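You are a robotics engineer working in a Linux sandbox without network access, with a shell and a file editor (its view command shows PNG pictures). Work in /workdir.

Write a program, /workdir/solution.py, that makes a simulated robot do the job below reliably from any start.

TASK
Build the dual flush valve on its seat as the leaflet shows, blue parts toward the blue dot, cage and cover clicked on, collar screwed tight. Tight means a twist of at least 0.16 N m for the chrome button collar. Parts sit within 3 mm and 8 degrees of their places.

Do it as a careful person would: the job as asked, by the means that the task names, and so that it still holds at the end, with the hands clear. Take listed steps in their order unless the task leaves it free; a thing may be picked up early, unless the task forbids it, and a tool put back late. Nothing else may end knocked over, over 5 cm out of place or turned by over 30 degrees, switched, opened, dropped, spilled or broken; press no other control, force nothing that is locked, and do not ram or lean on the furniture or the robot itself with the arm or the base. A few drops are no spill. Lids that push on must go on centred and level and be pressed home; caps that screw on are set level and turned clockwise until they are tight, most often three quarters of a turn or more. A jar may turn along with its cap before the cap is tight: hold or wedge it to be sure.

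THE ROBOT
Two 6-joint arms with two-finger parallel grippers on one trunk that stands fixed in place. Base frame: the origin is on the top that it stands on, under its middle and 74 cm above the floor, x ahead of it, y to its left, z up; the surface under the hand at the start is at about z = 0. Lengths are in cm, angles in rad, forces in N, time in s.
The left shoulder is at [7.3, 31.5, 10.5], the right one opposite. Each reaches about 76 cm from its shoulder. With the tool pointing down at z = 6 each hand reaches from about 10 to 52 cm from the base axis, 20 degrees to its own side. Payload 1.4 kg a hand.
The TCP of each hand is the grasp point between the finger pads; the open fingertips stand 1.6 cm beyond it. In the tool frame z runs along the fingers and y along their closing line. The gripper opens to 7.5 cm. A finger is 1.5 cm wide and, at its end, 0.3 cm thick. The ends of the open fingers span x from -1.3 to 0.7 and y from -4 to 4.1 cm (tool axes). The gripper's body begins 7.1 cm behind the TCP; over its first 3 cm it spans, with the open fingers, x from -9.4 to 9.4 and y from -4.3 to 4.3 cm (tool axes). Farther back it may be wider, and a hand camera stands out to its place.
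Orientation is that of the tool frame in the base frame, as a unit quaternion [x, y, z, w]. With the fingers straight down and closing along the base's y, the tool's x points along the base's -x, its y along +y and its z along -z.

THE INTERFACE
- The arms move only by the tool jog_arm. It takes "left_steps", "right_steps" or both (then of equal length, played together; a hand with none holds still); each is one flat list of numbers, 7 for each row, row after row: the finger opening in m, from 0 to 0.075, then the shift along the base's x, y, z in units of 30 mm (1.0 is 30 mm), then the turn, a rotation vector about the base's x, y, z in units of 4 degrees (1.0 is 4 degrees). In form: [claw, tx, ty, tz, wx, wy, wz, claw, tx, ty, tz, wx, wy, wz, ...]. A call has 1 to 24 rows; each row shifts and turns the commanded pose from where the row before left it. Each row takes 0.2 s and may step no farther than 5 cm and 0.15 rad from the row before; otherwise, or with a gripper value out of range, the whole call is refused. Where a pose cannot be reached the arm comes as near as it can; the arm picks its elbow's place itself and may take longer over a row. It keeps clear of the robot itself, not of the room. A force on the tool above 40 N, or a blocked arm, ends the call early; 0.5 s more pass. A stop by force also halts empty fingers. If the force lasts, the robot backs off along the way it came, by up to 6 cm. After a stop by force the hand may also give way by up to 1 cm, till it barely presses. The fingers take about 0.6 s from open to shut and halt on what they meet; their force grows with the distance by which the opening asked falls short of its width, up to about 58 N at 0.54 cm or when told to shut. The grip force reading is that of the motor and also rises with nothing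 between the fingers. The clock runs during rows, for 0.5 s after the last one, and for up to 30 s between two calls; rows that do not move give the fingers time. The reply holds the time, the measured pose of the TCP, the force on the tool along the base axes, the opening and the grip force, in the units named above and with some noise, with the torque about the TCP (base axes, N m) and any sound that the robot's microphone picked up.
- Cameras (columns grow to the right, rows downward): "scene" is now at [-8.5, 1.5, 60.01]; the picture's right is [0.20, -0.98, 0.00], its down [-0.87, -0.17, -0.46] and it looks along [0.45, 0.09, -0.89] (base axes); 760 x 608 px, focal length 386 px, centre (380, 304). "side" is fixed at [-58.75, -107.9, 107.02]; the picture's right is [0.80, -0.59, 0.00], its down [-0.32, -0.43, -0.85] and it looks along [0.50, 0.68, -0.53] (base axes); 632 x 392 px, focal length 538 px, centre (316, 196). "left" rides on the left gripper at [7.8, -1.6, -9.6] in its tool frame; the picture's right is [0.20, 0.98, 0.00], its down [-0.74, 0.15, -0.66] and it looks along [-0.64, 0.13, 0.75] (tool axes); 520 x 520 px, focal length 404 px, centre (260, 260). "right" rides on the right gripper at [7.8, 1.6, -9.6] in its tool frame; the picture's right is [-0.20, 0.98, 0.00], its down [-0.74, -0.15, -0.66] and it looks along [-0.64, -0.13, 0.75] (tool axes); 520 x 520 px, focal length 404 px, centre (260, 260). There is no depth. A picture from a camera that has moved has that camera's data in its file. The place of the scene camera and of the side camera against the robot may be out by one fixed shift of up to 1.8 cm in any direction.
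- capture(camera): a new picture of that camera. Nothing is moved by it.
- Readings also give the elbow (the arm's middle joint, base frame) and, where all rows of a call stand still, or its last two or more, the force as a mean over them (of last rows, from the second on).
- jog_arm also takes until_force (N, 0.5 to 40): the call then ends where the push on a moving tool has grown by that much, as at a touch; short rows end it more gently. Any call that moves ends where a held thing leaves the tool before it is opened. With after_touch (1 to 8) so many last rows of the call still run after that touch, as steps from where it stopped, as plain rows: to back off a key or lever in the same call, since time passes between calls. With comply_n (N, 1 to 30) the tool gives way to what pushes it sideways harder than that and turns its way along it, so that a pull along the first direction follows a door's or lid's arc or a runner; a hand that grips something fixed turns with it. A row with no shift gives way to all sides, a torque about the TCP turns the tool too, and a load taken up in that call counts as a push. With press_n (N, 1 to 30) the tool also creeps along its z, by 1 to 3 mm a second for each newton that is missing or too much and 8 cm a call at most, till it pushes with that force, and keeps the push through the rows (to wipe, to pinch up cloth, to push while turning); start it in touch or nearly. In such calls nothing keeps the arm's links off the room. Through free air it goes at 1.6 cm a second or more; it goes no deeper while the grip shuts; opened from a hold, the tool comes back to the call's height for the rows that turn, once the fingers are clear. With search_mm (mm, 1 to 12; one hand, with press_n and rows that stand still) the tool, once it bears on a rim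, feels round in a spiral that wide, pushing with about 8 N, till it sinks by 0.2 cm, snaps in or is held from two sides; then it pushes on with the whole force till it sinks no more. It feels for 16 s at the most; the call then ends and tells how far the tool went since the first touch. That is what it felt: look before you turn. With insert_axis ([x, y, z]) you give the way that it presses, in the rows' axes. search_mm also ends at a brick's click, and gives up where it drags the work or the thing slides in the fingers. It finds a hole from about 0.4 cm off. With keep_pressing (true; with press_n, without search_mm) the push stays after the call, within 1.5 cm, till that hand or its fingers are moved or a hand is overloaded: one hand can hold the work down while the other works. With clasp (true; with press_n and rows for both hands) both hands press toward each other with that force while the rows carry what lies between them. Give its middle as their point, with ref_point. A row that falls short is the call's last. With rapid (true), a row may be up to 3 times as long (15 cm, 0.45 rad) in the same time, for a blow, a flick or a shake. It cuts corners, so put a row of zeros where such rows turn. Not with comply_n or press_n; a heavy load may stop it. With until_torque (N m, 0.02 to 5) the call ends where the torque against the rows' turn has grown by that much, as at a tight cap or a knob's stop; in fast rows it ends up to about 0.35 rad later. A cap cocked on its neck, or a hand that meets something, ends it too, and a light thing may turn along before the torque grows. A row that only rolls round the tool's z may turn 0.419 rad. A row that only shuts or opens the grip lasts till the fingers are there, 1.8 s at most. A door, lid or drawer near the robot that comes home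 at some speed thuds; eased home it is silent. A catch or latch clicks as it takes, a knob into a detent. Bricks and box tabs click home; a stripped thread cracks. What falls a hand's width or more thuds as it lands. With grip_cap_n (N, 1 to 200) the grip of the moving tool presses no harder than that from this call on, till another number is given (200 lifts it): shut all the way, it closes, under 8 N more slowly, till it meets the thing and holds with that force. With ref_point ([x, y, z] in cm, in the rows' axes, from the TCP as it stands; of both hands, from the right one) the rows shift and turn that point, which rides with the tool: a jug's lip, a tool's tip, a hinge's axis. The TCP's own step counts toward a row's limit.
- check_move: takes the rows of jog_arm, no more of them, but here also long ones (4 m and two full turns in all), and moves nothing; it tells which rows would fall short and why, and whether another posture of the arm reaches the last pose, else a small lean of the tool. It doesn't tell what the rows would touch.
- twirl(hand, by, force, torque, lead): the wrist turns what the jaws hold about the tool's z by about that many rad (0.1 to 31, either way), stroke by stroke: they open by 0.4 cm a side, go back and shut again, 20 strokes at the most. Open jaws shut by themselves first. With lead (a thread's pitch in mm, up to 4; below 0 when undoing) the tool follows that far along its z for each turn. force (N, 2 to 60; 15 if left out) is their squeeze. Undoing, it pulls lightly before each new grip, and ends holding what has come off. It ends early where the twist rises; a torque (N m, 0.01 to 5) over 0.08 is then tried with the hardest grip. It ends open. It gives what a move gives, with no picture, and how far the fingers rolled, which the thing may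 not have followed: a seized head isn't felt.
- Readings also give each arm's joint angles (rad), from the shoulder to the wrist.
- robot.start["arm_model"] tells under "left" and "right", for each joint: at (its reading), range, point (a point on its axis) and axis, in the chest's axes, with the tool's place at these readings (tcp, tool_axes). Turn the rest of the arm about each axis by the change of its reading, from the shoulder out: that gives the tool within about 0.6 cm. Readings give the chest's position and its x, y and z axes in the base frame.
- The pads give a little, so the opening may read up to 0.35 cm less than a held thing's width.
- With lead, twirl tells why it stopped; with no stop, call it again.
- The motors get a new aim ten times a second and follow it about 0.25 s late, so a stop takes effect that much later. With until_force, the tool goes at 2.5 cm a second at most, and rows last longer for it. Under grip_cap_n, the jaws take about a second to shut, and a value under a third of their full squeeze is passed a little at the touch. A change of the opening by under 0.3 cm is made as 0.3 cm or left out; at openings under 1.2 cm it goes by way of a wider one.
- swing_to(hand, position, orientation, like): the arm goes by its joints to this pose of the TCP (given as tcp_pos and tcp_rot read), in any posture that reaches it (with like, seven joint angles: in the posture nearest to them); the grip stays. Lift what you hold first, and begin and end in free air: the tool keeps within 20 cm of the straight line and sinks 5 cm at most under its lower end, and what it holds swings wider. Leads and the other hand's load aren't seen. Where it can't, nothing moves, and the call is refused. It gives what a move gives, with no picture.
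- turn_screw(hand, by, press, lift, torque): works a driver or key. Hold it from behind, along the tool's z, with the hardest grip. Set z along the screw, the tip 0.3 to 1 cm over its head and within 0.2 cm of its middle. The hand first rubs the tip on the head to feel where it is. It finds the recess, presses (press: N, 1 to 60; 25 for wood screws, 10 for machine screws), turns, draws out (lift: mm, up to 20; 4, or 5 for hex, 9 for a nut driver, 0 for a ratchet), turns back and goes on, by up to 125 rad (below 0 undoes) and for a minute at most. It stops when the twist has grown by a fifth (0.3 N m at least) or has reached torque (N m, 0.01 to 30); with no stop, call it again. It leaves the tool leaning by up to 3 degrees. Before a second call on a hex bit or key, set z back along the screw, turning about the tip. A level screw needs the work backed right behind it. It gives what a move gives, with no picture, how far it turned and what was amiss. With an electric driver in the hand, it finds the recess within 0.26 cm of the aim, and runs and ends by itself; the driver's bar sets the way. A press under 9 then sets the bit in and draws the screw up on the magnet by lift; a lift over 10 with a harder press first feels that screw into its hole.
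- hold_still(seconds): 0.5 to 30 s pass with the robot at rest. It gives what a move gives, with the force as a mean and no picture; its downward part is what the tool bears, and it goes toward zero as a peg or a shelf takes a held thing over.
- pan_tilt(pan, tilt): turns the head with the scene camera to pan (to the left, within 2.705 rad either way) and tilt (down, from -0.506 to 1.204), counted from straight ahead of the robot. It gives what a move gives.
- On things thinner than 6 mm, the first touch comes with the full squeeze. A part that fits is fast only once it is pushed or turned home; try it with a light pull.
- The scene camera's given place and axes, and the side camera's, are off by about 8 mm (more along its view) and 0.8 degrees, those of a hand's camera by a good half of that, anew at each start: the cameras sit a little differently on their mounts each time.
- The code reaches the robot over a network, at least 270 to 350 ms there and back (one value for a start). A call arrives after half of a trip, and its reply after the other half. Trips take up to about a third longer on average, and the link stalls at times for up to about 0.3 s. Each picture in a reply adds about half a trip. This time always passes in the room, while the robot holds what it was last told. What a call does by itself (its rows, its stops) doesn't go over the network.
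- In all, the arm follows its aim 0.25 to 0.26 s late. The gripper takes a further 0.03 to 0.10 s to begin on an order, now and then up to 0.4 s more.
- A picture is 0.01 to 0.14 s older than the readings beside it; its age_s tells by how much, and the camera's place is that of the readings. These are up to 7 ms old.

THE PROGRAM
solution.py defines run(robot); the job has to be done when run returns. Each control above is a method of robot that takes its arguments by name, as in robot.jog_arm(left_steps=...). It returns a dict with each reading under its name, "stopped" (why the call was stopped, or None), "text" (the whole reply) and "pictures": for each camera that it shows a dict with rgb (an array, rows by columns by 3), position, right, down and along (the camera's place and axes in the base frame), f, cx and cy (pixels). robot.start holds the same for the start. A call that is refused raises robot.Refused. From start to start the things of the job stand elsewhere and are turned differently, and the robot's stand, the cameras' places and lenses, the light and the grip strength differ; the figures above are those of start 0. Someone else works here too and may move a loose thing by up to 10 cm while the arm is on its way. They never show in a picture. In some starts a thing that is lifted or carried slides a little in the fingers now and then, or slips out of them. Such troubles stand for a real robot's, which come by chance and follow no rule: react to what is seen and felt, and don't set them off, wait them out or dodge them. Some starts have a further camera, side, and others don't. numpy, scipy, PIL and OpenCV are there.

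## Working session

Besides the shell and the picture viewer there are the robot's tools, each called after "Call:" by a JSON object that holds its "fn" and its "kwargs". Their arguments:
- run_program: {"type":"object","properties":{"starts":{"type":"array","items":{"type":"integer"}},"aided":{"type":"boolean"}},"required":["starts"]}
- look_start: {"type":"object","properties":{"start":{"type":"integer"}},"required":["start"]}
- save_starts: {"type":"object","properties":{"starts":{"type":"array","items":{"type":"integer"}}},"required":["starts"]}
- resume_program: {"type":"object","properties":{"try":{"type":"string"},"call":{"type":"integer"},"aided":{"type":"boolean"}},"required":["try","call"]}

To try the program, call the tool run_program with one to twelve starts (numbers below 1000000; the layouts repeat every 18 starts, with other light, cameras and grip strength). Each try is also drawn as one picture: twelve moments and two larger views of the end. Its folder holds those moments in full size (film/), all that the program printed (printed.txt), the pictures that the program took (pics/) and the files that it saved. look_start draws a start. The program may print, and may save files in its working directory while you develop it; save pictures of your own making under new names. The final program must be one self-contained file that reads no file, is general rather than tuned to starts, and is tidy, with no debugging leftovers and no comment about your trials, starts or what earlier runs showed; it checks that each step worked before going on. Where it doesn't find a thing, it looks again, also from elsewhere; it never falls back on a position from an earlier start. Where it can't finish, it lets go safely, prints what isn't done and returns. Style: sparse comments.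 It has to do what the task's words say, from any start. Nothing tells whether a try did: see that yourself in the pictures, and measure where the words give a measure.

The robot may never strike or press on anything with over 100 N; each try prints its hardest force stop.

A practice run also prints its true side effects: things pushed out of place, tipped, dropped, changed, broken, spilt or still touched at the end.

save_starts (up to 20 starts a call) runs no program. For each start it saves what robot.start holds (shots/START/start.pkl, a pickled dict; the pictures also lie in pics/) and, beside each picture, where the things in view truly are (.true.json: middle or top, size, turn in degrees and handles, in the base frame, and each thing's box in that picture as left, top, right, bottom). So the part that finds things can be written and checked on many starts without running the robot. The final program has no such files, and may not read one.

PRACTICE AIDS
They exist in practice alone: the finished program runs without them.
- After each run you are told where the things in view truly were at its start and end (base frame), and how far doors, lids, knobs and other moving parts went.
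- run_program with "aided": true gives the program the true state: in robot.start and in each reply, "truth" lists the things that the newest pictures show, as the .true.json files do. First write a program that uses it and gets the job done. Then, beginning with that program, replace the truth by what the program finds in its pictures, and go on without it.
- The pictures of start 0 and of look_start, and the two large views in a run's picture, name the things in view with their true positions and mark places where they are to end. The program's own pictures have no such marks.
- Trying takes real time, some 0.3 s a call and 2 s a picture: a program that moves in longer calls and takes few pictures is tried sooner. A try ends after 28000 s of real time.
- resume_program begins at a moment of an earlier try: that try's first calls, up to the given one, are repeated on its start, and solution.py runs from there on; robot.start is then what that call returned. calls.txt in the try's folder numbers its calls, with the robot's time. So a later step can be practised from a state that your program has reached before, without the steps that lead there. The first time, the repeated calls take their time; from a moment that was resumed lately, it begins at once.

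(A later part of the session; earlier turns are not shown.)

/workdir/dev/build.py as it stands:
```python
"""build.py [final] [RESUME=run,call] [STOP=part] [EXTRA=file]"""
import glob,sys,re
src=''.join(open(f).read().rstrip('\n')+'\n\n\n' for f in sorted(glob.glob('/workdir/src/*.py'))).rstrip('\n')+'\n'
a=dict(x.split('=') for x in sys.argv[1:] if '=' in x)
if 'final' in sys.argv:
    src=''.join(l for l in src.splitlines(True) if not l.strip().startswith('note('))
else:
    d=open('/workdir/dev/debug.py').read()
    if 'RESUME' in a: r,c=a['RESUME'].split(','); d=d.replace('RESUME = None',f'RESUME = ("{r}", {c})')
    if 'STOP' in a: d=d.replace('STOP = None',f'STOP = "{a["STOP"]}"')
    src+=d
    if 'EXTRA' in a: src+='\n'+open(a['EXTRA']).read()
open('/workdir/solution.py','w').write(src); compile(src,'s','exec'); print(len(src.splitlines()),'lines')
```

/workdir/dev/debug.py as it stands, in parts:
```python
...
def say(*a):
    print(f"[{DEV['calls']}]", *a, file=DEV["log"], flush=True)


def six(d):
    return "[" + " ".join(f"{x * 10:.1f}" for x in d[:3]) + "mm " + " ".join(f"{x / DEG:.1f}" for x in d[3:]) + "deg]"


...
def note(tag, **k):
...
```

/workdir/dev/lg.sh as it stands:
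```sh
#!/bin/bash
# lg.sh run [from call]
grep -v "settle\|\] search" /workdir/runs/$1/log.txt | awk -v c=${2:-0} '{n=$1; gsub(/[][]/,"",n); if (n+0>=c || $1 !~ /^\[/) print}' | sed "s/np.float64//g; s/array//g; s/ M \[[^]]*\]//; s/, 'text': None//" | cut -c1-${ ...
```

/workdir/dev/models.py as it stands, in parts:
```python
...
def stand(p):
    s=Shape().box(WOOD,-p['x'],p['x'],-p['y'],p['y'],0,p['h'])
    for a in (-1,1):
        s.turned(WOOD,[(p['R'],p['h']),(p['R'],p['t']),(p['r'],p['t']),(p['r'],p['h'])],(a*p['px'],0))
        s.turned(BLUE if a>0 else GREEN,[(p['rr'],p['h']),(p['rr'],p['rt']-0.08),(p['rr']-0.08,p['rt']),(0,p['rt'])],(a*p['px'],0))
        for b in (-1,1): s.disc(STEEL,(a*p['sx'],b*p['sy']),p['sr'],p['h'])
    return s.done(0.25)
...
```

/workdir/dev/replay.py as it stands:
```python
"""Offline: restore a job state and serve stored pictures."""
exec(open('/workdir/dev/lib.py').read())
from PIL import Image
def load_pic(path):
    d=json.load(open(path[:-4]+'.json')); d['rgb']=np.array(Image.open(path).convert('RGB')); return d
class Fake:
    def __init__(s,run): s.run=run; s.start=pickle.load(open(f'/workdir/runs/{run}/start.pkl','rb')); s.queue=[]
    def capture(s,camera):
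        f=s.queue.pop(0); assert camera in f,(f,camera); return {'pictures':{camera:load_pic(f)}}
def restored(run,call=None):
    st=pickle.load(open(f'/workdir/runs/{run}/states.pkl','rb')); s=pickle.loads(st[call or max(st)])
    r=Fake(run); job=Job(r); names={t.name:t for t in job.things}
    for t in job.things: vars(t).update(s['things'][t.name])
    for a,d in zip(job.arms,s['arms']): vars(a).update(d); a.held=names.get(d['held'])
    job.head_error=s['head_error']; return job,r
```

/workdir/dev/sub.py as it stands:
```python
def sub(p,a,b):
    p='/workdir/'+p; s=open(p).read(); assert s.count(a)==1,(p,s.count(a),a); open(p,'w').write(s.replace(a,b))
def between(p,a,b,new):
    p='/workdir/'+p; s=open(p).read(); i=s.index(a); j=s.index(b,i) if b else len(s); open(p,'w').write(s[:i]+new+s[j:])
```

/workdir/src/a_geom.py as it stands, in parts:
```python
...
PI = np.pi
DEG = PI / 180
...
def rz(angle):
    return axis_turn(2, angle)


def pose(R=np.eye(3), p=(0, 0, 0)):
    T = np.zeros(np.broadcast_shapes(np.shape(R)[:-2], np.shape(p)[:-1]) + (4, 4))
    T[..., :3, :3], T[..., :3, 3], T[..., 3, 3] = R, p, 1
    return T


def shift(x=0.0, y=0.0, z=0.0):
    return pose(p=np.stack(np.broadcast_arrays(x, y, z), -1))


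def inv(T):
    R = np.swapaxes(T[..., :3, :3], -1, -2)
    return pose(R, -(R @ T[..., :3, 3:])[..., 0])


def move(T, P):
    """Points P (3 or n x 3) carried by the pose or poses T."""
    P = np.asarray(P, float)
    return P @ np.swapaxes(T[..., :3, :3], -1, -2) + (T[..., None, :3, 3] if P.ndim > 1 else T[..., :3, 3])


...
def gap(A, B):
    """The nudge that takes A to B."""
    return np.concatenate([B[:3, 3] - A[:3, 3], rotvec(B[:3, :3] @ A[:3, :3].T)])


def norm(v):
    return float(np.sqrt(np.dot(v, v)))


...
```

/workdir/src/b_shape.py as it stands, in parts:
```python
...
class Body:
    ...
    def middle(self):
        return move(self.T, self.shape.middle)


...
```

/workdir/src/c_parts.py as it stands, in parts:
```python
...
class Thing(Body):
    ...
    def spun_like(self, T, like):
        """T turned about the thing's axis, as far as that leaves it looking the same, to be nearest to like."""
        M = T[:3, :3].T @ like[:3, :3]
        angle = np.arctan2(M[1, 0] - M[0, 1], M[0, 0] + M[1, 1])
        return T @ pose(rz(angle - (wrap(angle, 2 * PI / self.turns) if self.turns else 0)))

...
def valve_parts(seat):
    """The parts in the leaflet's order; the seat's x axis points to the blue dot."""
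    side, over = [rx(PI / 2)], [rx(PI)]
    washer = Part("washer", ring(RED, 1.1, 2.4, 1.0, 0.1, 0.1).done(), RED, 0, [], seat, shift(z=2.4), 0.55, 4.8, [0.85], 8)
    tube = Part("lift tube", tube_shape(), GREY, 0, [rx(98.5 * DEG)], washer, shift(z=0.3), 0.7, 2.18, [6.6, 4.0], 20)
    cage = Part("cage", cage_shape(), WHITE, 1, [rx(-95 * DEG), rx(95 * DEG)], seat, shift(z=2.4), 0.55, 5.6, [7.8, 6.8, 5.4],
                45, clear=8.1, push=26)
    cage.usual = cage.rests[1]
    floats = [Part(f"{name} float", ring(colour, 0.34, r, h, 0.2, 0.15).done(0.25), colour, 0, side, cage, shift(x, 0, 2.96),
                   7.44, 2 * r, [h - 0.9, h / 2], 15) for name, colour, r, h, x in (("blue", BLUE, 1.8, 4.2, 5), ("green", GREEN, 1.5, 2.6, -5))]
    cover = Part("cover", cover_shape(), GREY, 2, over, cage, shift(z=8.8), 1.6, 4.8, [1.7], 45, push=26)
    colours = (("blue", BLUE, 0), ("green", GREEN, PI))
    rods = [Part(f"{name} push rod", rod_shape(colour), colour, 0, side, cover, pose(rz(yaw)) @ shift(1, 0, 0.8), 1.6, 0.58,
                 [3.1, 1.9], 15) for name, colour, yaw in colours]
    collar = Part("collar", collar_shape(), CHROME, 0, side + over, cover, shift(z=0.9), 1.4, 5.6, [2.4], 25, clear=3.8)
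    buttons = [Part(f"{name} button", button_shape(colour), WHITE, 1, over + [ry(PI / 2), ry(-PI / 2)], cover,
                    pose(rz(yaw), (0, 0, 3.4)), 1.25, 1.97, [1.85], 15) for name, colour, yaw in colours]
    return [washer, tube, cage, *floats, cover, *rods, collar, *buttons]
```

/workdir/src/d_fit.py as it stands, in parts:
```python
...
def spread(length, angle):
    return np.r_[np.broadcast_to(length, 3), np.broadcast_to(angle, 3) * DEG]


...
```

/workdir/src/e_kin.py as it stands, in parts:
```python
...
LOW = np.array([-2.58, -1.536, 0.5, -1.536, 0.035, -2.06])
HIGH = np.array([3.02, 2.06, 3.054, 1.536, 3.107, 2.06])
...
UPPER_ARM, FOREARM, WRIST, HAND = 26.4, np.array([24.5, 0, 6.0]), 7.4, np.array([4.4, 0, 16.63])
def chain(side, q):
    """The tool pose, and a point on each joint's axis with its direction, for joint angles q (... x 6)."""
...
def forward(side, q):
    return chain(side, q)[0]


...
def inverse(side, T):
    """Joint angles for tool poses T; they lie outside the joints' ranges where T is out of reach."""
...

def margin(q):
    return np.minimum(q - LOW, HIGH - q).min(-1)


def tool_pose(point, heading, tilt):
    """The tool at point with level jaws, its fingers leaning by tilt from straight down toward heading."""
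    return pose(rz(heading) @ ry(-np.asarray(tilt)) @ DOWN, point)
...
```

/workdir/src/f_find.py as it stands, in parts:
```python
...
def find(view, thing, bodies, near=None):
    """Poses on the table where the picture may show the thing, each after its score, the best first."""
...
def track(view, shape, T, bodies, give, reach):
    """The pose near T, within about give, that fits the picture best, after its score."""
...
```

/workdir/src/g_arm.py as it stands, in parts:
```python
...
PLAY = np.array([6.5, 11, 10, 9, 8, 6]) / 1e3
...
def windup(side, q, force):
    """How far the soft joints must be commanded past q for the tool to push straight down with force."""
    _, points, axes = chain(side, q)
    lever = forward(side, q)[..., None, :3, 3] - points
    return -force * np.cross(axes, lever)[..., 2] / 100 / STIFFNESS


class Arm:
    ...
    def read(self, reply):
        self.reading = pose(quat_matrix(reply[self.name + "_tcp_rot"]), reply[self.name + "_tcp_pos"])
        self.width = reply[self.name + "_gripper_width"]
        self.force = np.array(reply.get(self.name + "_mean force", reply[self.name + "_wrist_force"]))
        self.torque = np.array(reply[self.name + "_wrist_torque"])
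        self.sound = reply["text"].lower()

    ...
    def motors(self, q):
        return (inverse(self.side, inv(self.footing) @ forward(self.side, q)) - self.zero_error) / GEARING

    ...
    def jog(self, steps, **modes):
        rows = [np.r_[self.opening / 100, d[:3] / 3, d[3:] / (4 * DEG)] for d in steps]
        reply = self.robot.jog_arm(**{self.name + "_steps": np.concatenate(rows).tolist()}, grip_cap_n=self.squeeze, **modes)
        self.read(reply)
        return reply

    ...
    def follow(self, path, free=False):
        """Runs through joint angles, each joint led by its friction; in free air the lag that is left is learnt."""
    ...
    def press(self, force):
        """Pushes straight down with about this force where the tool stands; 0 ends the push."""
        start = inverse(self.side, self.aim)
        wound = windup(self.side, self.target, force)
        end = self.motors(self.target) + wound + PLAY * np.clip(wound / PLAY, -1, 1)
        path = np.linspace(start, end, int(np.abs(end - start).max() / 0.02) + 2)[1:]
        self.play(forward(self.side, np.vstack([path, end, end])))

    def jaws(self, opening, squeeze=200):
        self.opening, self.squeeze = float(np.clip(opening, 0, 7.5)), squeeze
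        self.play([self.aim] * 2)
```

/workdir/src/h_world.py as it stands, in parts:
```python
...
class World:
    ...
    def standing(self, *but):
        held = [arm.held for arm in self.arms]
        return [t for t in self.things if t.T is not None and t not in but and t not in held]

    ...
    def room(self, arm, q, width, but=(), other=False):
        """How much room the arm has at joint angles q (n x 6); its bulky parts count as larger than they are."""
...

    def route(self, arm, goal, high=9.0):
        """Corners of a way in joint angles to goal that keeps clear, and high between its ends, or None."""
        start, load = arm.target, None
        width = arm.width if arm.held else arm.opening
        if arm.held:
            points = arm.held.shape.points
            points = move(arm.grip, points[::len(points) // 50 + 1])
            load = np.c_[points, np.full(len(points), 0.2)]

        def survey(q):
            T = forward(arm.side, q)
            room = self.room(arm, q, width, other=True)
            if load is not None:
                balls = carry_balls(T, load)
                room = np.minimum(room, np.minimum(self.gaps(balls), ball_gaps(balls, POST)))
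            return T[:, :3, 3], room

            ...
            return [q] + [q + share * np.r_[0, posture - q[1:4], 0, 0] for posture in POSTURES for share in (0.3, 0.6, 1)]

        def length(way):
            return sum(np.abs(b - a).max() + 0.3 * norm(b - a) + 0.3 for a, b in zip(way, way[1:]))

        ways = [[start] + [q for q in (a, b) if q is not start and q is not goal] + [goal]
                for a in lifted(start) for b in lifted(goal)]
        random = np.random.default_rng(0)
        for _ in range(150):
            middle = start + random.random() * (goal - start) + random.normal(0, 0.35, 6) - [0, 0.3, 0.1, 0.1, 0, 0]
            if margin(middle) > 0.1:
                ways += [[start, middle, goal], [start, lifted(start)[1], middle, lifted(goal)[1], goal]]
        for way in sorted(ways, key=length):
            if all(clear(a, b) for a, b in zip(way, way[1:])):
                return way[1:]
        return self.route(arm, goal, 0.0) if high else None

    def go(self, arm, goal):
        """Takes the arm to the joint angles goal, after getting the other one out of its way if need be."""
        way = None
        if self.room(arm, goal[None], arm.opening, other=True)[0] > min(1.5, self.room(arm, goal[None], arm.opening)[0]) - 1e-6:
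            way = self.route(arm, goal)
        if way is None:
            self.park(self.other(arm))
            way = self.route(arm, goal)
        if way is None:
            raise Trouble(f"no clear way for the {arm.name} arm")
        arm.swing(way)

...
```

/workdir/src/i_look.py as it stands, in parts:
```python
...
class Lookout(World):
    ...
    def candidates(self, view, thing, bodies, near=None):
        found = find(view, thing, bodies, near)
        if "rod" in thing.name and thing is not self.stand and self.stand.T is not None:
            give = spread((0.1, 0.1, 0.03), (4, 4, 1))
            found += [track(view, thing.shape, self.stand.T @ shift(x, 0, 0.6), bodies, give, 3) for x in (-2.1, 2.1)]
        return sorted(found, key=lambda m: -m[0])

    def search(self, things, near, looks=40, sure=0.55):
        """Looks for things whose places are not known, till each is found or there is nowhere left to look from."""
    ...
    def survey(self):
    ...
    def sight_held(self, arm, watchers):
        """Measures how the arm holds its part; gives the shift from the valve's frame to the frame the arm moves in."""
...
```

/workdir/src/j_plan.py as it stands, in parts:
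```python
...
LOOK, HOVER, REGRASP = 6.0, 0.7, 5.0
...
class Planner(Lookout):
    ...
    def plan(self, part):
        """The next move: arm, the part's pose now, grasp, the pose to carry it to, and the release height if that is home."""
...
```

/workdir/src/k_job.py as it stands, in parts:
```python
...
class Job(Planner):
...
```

```bash
cd /workdir && dev/lg.sh 023_start0 0 200
```

```text
[315] ===== blue push rod 36s
[315] plan blue push rod left cost 0.4+0.4 tilt 15 tcp z 3.81 at [23.47 -3.88  0.6 ] 0.0 []
[319] inspect blue push rod score 0.48 edges 0.66 26 moved [2.9 -1.9 -3.1mm 2.3 1.9 -0.0deg] z 0.33
[322]   reach {} [-0.2 0.5 -0.0mm 0.5 0.2 0.2deg] F [-0.9 -0.5  1.2] w 2.74 
[323]   gripped {}  F [-0.6   0.79  0.67] w 1.39 
[325] Traceback (most recent call last):
  File "solution.py", line 1950, in run
    real_run(Spy(robot))
  File "solution.py", line 1810, in run
    job.build(part)
  File "solution.py", line 1798, in build
    arm, goal, release = self.pick(part)
  File "solution.py", line 1709, in pick
    raise Trouble(f"the jaws did not close on the {part.name}")
<run_path>.Trouble: the jaws did not close on the blue push rod
[325] end 46s
```

```bash
cd /workdir && python3 - <<'EOF'
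import cv2,numpy as np
a=cv2.imread('runs/023_start0/o0319_inspect_blue_push_rod.jpg'); b=cv2.imread('runs/022_start0/o0319_inspect_blue_push_rod.jpg')
cv2.imwrite('v/a.jpg',np.hstack([a,b]))
EOF
```

```text
(no output)
```

View /workdir/v/a.jpg

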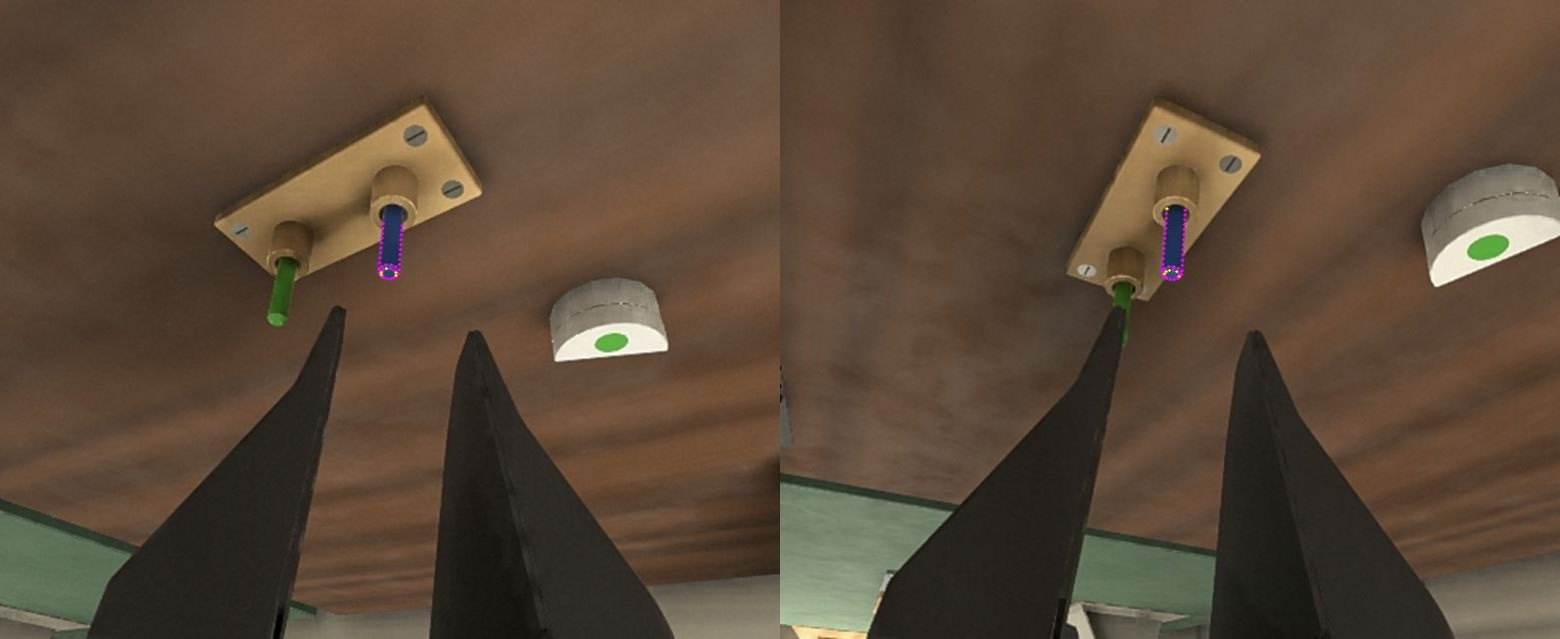

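```bash
cd /workdir && cat > /tmp/e1.py <<'EOF'
exec(open('/workdir/dev/sub.py').read())
between('src/i_look.py','    def candidates(self','    def search(self','''    def candidates(self, view, thing, bodies, near=None):
        found = find(view, thing, bodies, near)
        if thing.name.endswith("rod") and self.stand.T is not None:
            found = [(score, T) for score, T in found if T[2, 2] < 0.5 or not self.at_stand(T)]
            give = spread((0.1, 0.1, 0.03), (2, 2, 1))
            found += [track(view, thing.shape, self.stand.T @ shift(x, 0, 0.6), bodies, give, 3) for x in (-2.1, 2.1)]
        return sorted(found, key=lambda m: -m[0])

    def at_stand(self, T):
        return self.stand.T is not None and (np.abs(move(inv(self.stand.T), T[:3, 3])[:2]) < (4.2, 2.2)).all()

''')
between('src/i_look.py','        if norm((near - self.stand.middle())','        bodies = self.standing(part)','''        if self.at_stand(part.T):
            score, T = track(view, self.stand.shape, self.stand.T, self.standing(self.stand), spread((1, 1, 0.4), (1, 1, 4)), 30)
            if score > 0.3:
                for thing in self.standing(self.stand):
                    if self.at_stand(thing.T):
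                        thing.T, thing.doubt = T @ inv(self.stand.T) @ thing.T, 0.1
                self.stand.T, self.stand.doubt = T, 0.05
''')
EOF
python3 /tmp/e1.py && python3 dev/build.py RESUME=022_start0,315
```

```text
1962 lines
```

Call:
{"fn": "resume_program", "kwargs": {"try": "022_start0", "call": 315}}

```text
start 0: the program ran to its end; ended at 828 s after 71 calls; force stops 0; side effects: valve collar is still touched; picture: runs/024_start0/film.png
truly, at the start (base frame, cm): red valve washer middle [21.2, 47.9, 0.5], turned -165.0 degrees; grey lift tube middle [39.7, 27.7, 3.9], turned 123.0 degrees; blue float middle [15.9, 6.0, 2.1], turned -40.0 degrees; green float middle [14.7, 19.5, 1.3], turned 11.0 degrees; blue push rod middle [22.3, -4.6, 2.5], turned -90.0 degrees; blue dotted button middle [20.5, 39.5, 1.1], turned 121.0 degrees; green push rod middle [22.3, -8.8, 2.5], turned -90.0 degrees; green dotted button middle [31.3, -0.9, 1.1], turned 161.0 degrees; valve cage middle [47.7, -20.1, 3.1], turned -129.0 degrees; grey valve cover middle [38.1, 49.5, 1.2], turned -151.0 degrees; chrome button collar middle [3.4, 10.0, 1.7], turned 144.0 degrees
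truly, at the end (base frame, cm): red valve washer middle [28.3, 16.7, 2.9], turned 122.0 degrees; grey lift tube middle [28.3, 16.7, 6.7], turned 94.0 degrees; blue float middle [28.3, 21.8, 7.5], turned -51.0 degrees; green float middle [28.3, 11.8, 6.7], turned -61.0 degrees; blue push rod middle [28.3, 17.8, 14.0], turned -76.0 degrees; blue dotted button middle [20.5, 39.5, 1.1], turned 121.0 degrees; green push rod middle [28.3, 15.8, 14.0], turned -75.0 degrees; green dotted button middle [31.3, -0.9, 1.1], turned 161.0 degrees; valve cage middle [28.3, 16.8, 7.6], turned -90.0 degrees; grey valve cover middle [28.3, 16.8, 12.4], turned 90.0 degrees; chrome button collar middle [15.5, 19.7, 34.3], turned -138.0 degrees; valve leaflet middle [57.9, 24.6, 13.3], turned -89.0 degrees
<run_path>.Trouble: the left arm stopped short (out of reach)
```

```bash
cd /workdir && dev/lg.sh 024_start0 0 200
```

```text
[315] ===== blue push rod 0s
[315] plan blue push rod left cost 0.4+0.4 tilt 15 tcp z 3.81 at [23.47 -3.88  0.6 ] 0.0 []
[319] inspect blue push rod score 0.40 edges 0.60 32 moved [0.3 -0.2 0.0mm 1.8 1.9 -0.0deg] z 0.61
[322]   reach {} [-1.6 0.6 0.2mm 0.4 0.4 0.1deg] F [-0.3  1.   0.2] w 2.74 
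[323]   gripped {}  F [-0.15  0.49  0.5 ] w 0.5 
[329] held blue push rod own 0.60/36 0.44/13 base 0.66/363 0.62/141 grip [1.0 0.2 -2.8mm -0.7 -2.0 0.2deg] local [0.2 1.8 0.3mm -0.5 -0.7 0.1deg]
[329]   hover blue push rod [-2.2 -3.2 1.9mm 0.2 -1.3 -0.0deg]
[335] held blue push rod own 0.63/36 0.35/12 base 0.66/361 0.62/141 grip [-0.1 0.0 -0.0mm -0.1 -0.3 0.0deg] local [-0.6 1.4 0.0mm -0.4 -0.7 0.1deg]
[335]   hover blue push rod [0.7 -0.1 -0.0mm -0.1 -0.2 -0.0deg]
[336]   sink {'rows': 9, 'gone': 2.11} [-0.5 -0.4 -21.1mm -0.0 -0.1 0.1deg] F [ 2.2  -0.98  2.29] w 0.5 
[337]   sink {'rows': 2, 'gone': 2.11} [-0.6 -0.4 -21.1mm -0.2 -0.3 0.1deg] F [ 1.76 -0.56  4.6 ] w 0.5 
[339] held blue push rod own 0.40/16 base 0.65/342 0.60/134 grip [-0.4 0.0 0.3mm 0.2 -0.5 -0.0deg] local [-0.5 1.3 -0.2mm -0.4 -0.7 0.1deg]
[339]   hover blue push rod [0.4 -0.6 1.7mm -0.7 -0.8 -0.3deg]
[340]   eased {} [-0.0 0.2 0.1mm -0.0 -0.0 -0.0deg] F [-1.07  0.72 -0.24] w 0.5 
[341]   opened {} [-0.2 -0.3 0.2mm -0.3 0.2 0.1deg] F [-0.39  0.05  0.53] w 1.3 
[344] placed blue push rod own 0.72/36 0.48/16 base 0.65/363 0.62/137
[344]   result blue push rod [-0.1 -0.3 0.3mm 0.5 0.5 0.0deg]
[344] ===== green push rod 31s
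[344] plan green push rod left cost 0.2+0.4 tilt 20 tcp z 3.79 at [23.86 -8.54  0.7 ] 0.0 []
[348] inspect green push rod score 0.76 edges 0.85 32 moved [0.4 0.7 0.0mm 1.1 1.7 -0.0deg] z 0.79
[351]   reach {} [-1.4 2.9 -1.9mm 0.8 0.2 -0.3deg] F [-0.1  1.3  0.8] w 2.78 
[353]   reach {} [-0.1 -0.1 3.4mm -0.3 -0.2 -0.0deg] F [0.2 0.4 0.4] w 2.78 
[355]   reach {} [0.0 -0.4 2.8mm -0.4 -0.1 0.1deg] F [0.4 0.4 0.6] w 2.78 
[356]   gripped {}  F [0.08 0.98 0.9 ] w 0.54 
[362] held green push rod own 0.79/44 0.77/17 base 0.64/331 0.62/124 grip [1.0 0.0 -1.6mm -0.3 -1.7 0.1deg] local [0.5 1.5 0.3mm -0.9 -0.6 0.1deg]
[362]   hover green push rod [-0.9 -1.3 0.2mm -0.7 -0.6 -0.0deg]
[367] held green push rod own 0.76/44 0.64/17 base 0.61/343 0.61/124 grip [0.0 -0.0 0.1mm -0.1 0.0 0.0deg] local [0.0 1.1 0.1mm -0.7 -0.7 0.1deg]
[367]   hover green push rod [0.2 0.4 1.1mm -0.2 0.1 -0.0deg]
[368]   sink {'rows': 9, 'gone': 2.33} [-0.5 -0.6 -23.3mm -0.3 -0.6 0.0deg] F [ 2.56 -0.96  2.7 ] w 0.54 
[369]   sink {'rows': 2, 'gone': 2.34} [-0.6 -0.5 -23.4mm -0.4 -0.7 0.0deg] F [ 1.31 -0.74  4.99] w 0.54 
[371] held green push rod own 0.63/23 0.51/5 base 0.62/347 0.59/120 grip [-0.6 0.2 0.3mm -0.5 -0.8 0.1deg] local [0.3 1.2 -0.3mm -0.7 -0.6 0.1deg]
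[371]   hover green push rod [0.2 -0.8 0.7mm -0.9 -1.4 -0.5deg]
[372]   eased {} [0.3 0.3 0.3mm -0.1 -0.1 0.2deg] F [ 0.88 -0.59  0.82] w 0.54 
[373]   opened {} [0.5 0.7 0.4mm -0.1 0.1 0.1deg] F [-0.27 -0.32 -0.04] w 1.25 
[376] placed green push rod own 0.84/38 0.75/17 base 0.62/328 0.59/122
[376]   result green push rod [-0.3 -0.7 0.8mm -0.9 0.2 -0.0deg]
[376] ===== collar 59s
[376] plan collar left cost 0.6+0.5 tilt 25 tcp z 3.07 at [ 3.93 10.46  0.  ] 0.0 []
[379] inspect collar score 0.44 edges 0.59 237 moved [1.4 -4.9 2.6mm -0.7 1.3 0.0deg] z 0.26
[382]   reach {} [0.5 1.2 0.2mm 0.2 -0.1 -0.0deg] F [ 0.6 -0.5  1.1] w 7.5 
[383]   gripped {}  F [0.34 0.03 0.64] w 5.58 
[386]    REPLY None ["left hand out of reach, approached as far as the arm can: row 4 (row 4: the arm can't take that pose from this posture; short by 2.1 cm and 0.087 rad)"]
[386] Traceback (most recent call last):
  File "solution.py", line 1954, in run
    real_run(Spy(robot))
  File "solution.py", line 1814, in run
    job.build(part)
  File "solution.py", line 1806, in build
    self.fit_part(arm, goal, release)
  File "solution.py", line 1759, in fit_part
    self.go(arm, sweep[0])
  File "solution.py", line 1266, in go
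    arm.swing(way)
  File "solution.py", line 1075, in swing
    self.follow(path, free=True)
  File "solution.py", line 1059, in follow
    self.play(forward(self.side, np.vstack([commands, commands[-1]])))
  File "solution.py", line 1051, in play
    raise Trouble(f"the {self.name} arm stopped short ({reply['stopped'] or 'out of reach'})")
<run_path>.Trouble: the left arm stopped short (out of reach)
[386] end 71s
```

```bash
cd /workdir && cat > dev/t21.py <<'EOF'
exec(open('/workdir/dev/replay.py').read())
job,r=restored('024_start0',376); L,R=job.arms
part=job.parts[8]
arm,T,G,goal,rel=job.plan(part)
L.target=inverse(L.side,shift(z=3)@T@G); L.held=part; L.grip=inv(G); L.width=5.58
home=part.base.T@goal
q=inverse(L.side,home@shift(z=part.clear+HOVER)@G)
print(L.target,q,R.q)
t=time.time(); way=job.route(L,q); print(time.time()-t)
for a,b in zip([L.target]+way,way):
    for x in np.linspace(a,b,5):
        Tt,pts,_=chain(L.side,x); print(x,Tt[:3,3],pts[4],margin(x).round(2),np.abs(inverse(L.side,Tt)-x).max().round(3))
EOF
python3 dev/t21.py
```

```text
[ 1.56 -0.48  2.44  0.85  1.27 -0.72] [ 0.5  -0.26  1.77  1.19  1.58  0.  ] [ 0.97 -0.04  1.56  1.05  1.34 -0.34]
0.6927790641784668
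[ 1.56 -0.48  2.44  0.85  1.27 -0.72] [ 4.11 10.64  6.07] [ 6.19 12.86 23.01] 0.61 0.0
[ 1.38 -0.69  2.22  0.96  1.31 -0.65] [ 8.34  8.84 16.66] [ 8.63 16.44 32.09] 0.57 0.0
[ 1.2  -0.91  1.99  1.08  1.35 -0.58] [11.27 12.74 27.14] [ 8.22 24.33 39.48] 0.46 0.0
[ 1.02 -1.13  1.76  1.19  1.38 -0.51] [10.5  20.74 35.31] [ 3.39 34.23 43.28] 0.34 3.142
[ 0.84 -1.34  1.53  1.31  1.42 -0.44] [ 5.07 29.98 39.49] [-5.78 43.04 42.24] 0.19 3.142
[ 0.84 -1.34  1.53  1.31  1.42 -0.44] [ 5.07 29.98 39.49] [-5.78 43.04 42.24] 0.19 3.142
[ 0.75 -1.07  1.59  1.28  1.46 -0.33] [11.79 23.94 37.92] [ 0.93 34.74 45.74] 0.26 3.142
[ 0.67 -0.8   1.65  1.25  1.5  -0.22] [18.56 19.77 33.74] [ 9.12 27.54 45.83] 0.29 0.0
[ 0.58 -0.53  1.71  1.22  1.54 -0.11] [24.46 17.74 27.46] [17.8  22.21 42.68] 0.32 0.0
[ 0.5  -0.26  1.77  1.19  1.58  0.  ] [28.67 17.79 19.82] [25.85 19.18 36.73] 0.35 0.0
```

```bash
cd /workdir && cat > /tmp/e1.py <<'EOF'
exec(open('/workdir/dev/sub.py').read())
sub('src/e_kin.py','''def margin(q):
    return np.minimum(q - LOW, HIGH - q).min(-1)
''','''def margin(q):
    """How far the joints are from their ends, and the wrist from standing over the arm's foot."""
    fore = q[..., 1] + q[..., 2] - PI / 2
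    out = 2 + UPPER_ARM * np.sin(q[..., 1]) + FOREARM[0] * np.cos(fore) + FOREARM[2] * np.sin(fore) + WRIST * np.cos(fore + q[..., 3])
    return np.minimum(np.minimum(q - LOW, HIGH - q).min(-1), (out - 4) / 20)
''')
sub('src/h_world.py','def route(self, arm, goal, high=9.0):','def route(self, arm, goal, detours=150, high=9.0):')
sub('src/h_world.py','''            room = self.room(arm, q, width, other=True)
''','''            room = np.minimum(self.room(arm, q, width, other=True), 30 * margin(q))
''')
sub('src/h_world.py','for _ in range(150):','for _ in range(detours):')
sub('src/h_world.py','return self.route(arm, goal, 0.0) if high else None','return self.route(arm, goal, detours, 0.0) if high and detours else None')
sub('src/h_world.py','''- 1e-6:
            way = self.route(arm, goal)''','''- 1e-6:
            way = self.route(arm, goal, 0)''')
sub('src/c_parts.py','shift(1, 0, 0.8), 1.6','shift(1, 0, 0.87), 1.55')
EOF
python3 /tmp/e1.py && cat > /tmp/t.py <<'EOF'
exec(open('/workdir/dev/lib.py').read())
q=np.random.default_rng(0).uniform(LOW,HIGH,(5,6))
for x in q:
    T,p,a=chain(-1,x); d=(p[4]-p[0])@rz(-x[0])[:,0]
    fore=x[1]+x[2]-PI/2
    print(d, 2 + UPPER_ARM * np.sin(x[1]) + FOREARM[0] * np.cos(fore) + FOREARM[2] * np.sin(fore) + WRIST * np.cos(fore + x[3]))
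EOF
python3 /tmp/t.py; python3 dev/build.py RESUME=024_start0,376
```

```text
1965 linesTraceback (most recent call last):
  File "/tmp/t.py", line 1, in <module>
    exec(open('/workdir/dev/lib.py').read())
    ~~~~^^^^^^^^^^^^^^^^^^^^^^^^^^^^^^^^^^^^
  File "<string>", line 5, in <module>
ModuleNotFoundError: No module named 'mont'
```

Call:
{"fn": "resume_program", "kwargs": {"try": "024_start0", "call": 376}}

```text
start 0: the program ran to its end; ended at 859 s after 31 calls; force stops 0; side effects: valve collar is still touched; picture: runs/025_start0/film.png
truly, at the start (base frame, cm): red valve washer middle [21.2, 47.9, 0.5], turned -165.0 degrees; grey lift tube middle [39.7, 27.7, 3.9], turned 123.0 degrees; blue float middle [15.9, 6.0, 2.1], turned -40.0 degrees; green float middle [14.7, 19.5, 1.3], turned 11.0 degrees; blue push rod middle [22.3, -4.6, 2.5], turned -90.0 degrees; blue dotted button middle [20.5, 39.5, 1.1], turned 121.0 degrees; green push rod middle [22.3, -8.8, 2.5], turned -90.0 degrees; green dotted button middle [31.3, -0.9, 1.1], turned 161.0 degrees; valve cage middle [47.7, -20.1, 3.1], turned -129.0 degrees; grey valve cover middle [38.1, 49.5, 1.2], turned -151.0 degrees; chrome button collar middle [3.4, 10.0, 1.7], turned 144.0 degrees
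truly, at the end (base frame, cm): red valve washer middle [28.3, 16.7, 2.9], turned 122.0 degrees; grey lift tube middle [28.3, 16.7, 6.7], turned 94.0 degrees; blue float middle [28.3, 21.8, 7.5], turned -51.0 degrees; green float middle [28.3, 11.8, 6.7], turned -61.0 degrees; blue push rod middle [28.3, 17.8, 14.0], turned -76.0 degrees; blue dotted button middle [20.5, 39.5, 1.1], turned 121.0 degrees; green push rod middle [28.3, 15.8, 14.0], turned -75.0 degrees; green dotted button middle [31.3, -0.9, 1.1], turned 161.0 degrees; valve cage middle [28.3, 16.8, 7.6], turned -90.0 degrees; grey valve cover middle [28.3, 16.8, 12.4], turned 90.0 degrees; chrome button collar middle [28.3, 16.8, 14.4], turned -110.0 degrees; valve leaflet middle [57.9, 24.6, 13.3], turned -89.0 degrees
```

```bash
cd /workdir && dev/lg.sh 025_start0 0 200
```

```text
[376] ===== collar 50s
[376] plan collar left cost 0.6+0.5 tilt 25 tcp z 3.07 at [ 3.93 10.46  0.  ] 0.0 []
[379] inspect collar score 0.44 edges 0.58 242 moved [1.4 -5.2 2.5mm -0.7 1.2 0.0deg] z 0.25
[382]   reach {} [0.1 1.5 1.3mm 0.2 0.0 -0.1deg] F [1.3 1.2 2.3] w 7.5 
[384]   reach {} [-0.9 1.1 -1.0mm 0.2 0.5 -0.2deg] F [0.6 0.3 1.3] w 7.5 
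[385]   gripped {}  F [0.37 0.44 1.24] w 5.58 
[391] held collar own 0.52/206 0.58/69 base 0.63/322 0.59/132 grip [-0.8 -0.0 1.8mm -0.1 0.1 0.1deg] local [0.4 1.8 0.0mm -0.4 -0.5 0.3deg]
[391]   hover collar [1.5 -2.8 -0.5mm 0.5 0.1 0.0deg]
[396] held collar own 0.53/205 0.56/68 base 0.63/319 0.56/133 grip [-0.1 -0.1 0.1mm 0.1 -0.1 -0.1deg] local [0.0 1.1 0.4mm -0.3 -0.6 0.2deg]
[396]   hover collar [-0.1 0.8 -0.4mm -0.1 0.3 0.0deg]
[397]   sink {'rows': 7, 'gone': 2.07} [-0.3 -0.8 -20.7mm -0.1 0.1 -0.0deg] F [ 2.22 -0.74  1.95] w 5.58 
[399] held collar own 0.53/206 0.62/69 base 0.68/230 0.53/110 grip [0.1 0.0 -0.1mm -0.1 0.0 0.0deg] local [0.3 0.9 0.2mm -0.3 -0.6 0.2deg]
[399]   hover collar [-0.9 0.4 2.8mm 0.0 0.4 0.0deg]
[402] held collar own 0.51/206 0.62/69 base 0.67/238 0.55/110 grip [0.0 0.1 -0.0mm -0.0 0.1 0.0deg] local [0.1 1.0 0.1mm -0.3 -0.5 0.2deg]
[402]   hover collar [0.0 0.0 2.8mm -0.2 -0.2 -0.0deg]
[403]   sink {'rows': 9, 'gone': 1.8} [0.3 -0.7 -18.0mm -0.4 -0.8 -0.0deg] F [ 1.79 -0.49  3.12] w 5.57 
[404]   sink {'rows': 4, 'gone': 1.8} [0.4 -0.7 -18.0mm -0.4 -0.8 -0.0deg] F [ 0.96 -0.21  4.74] w 5.57 
[406] held collar own 0.53/208 0.62/71 base 0.71/179 0.52/69 grip [0.6 0.1 -0.3mm 0.0 1.2 -0.0deg] local [0.2 0.8 -0.2mm -0.4 -0.5 0.1deg]
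[406]   hover collar [0.1 -0.1 5.9mm 0.1 0.1 0.3deg]
[407]   eased {} [0.2 0.5 0.4mm -0.0 -0.0 -0.0deg] F [-0.71  0.37 -3.57] w 5.57 
[407] end 83s
```

```bash
cd /workdir && cat > /tmp/x1.py <<'EOF'
def real_run(robot):
    job = Job(robot); job.survey()
    arm, part = job.arms[0], job.parts[8]
    centre = (arm.T @ arm.grip)[:3, 3]
    base = arm.aimed
    angles = np.arange(-90, 91, 1.5) * DEG
    poses = shift(*centre) @ pose(rz(angles)) @ shift(*-centre) @ base
    q = inverse(arm.side, poses)
    ok = (margin(q) > 0.12) & (job.room(arm, q, 6.8, [part], other=True) > 0.1)
    i = 60; lo = hi = i
    while lo > 0 and ok[lo - 1]: lo -= 1
    while hi < 120 and ok[hi + 1]: hi += 1
    say("range", angles[lo] / DEG, angles[hi] / DEG)
    total = 0
    for stroke in range(12):
        while i > lo:
            j = max(i - 10, lo)
            path = q[j:i][::-1]
            wound = windup(arm.side, path, 3)
            lead = PLAY * np.clip(np.diff(np.vstack([arm.target, path]), axis=0) / 3e-4, -1, 1)
            cmd = forward(arm.side, arm.motors(path) + lead + wound)
            steps = [gap(a, b) for a, b in zip([arm.aim] + list(cmd), cmd)]
            rep = arm.jog(steps, until_torque=0.12)
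            arm.aim, arm.target = cmd[-1], path[-1]
            total += (i - j) * 1.5
            say("turn", total, "lag", six(gap(arm.aimed, arm.T)), "F", arm.force, "M", arm.torque, rep["stopped"])
            i = j
            if rep["stopped"]:
                arm.aim, arm.target = arm.reading, arm.q
                job.sight_held(arm, [job.arms[1]]); note("hover", part=part, off=gap(part.spun_like(part.home(), part.T), part.T))
                raise SystemExit
        job.sight_held(arm, [job.arms[1]]); note("hover", part=part, off=gap(part.spun_like(part.home(), part.T), part.T))
        arm.press(0)
        arm.jaws(6.8)
        arm.follow(q[lo:hi + 1:4], free=True); arm.follow(q[hi - 2:hi + 1])
        note("back", arm=arm, miss=gap(arm.aimed, arm.T))
        arm.jaws(0, 25); i = hi
        arm.grip = inv(arm.T) @ pose(p=centre)
EOF
python3 dev/build.py RESUME=025_start0,407 EXTRA=/tmp/x1.py
```

```text
2004 lines
```

Call:
{"fn": "resume_program", "kwargs": {"try": "025_start0", "call": 407}}

```text
start 0: the program ran to its end; ended at 1205 s after 131 calls; force stops 0; side effects: valve collar is still touched; picture: runs/026_start0/film.png
truly, at the start (base frame, cm): red valve washer middle [21.2, 47.9, 0.5], turned -165.0 degrees; grey lift tube middle [39.7, 27.7, 3.9], turned 123.0 degrees; blue float middle [15.9, 6.0, 2.1], turned -40.0 degrees; green float middle [14.7, 19.5, 1.3], turned 11.0 degrees; blue push rod middle [22.3, -4.6, 2.5], turned -90.0 degrees; blue dotted button middle [20.5, 39.5, 1.1], turned 121.0 degrees; green push rod middle [22.3, -8.8, 2.5], turned -90.0 degrees; green dotted button middle [31.3, -0.9, 1.1], turned 161.0 degrees; valve cage middle [47.7, -20.1, 3.1], turned -129.0 degrees; grey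 valve cover middle [38.1, 49.5, 1.2], turned -151.0 degrees; chrome button collar middle [3.4, 10.0, 1.7], turned 144.0 degrees
truly, at the end (base frame, cm): red valve washer middle [28.3, 16.7, 2.9], turned 122.0 degrees; grey lift tube middle [28.3, 16.7, 6.7], turned 94.0 degrees; blue float middle [28.4, 21.8, 7.6], turned -51.0 degrees; green float middle [28.4, 11.8, 6.9], turned -62.0 degrees; blue push rod middle [28.4, 17.9, 14.2], turned -79.0 degrees; blue dotted button middle [20.5, 39.5, 1.1], turned 121.0 degrees; green push rod middle [28.4, 15.9, 14.2], turned -79.0 degrees; green dotted button middle [31.3, -0.9, 1.1], turned 161.0 degrees; valve cage middle [28.4, 16.8, 7.8], turned -90.0 degrees; grey valve cover middle [28.4, 16.9, 12.6], turned 90.0 degrees; chrome button collar middle [28.4, 16.9, 14.0], turned -112.0 degrees; valve leaflet middle [57.9, 24.6, 13.3], turned -89.0 degrees
```

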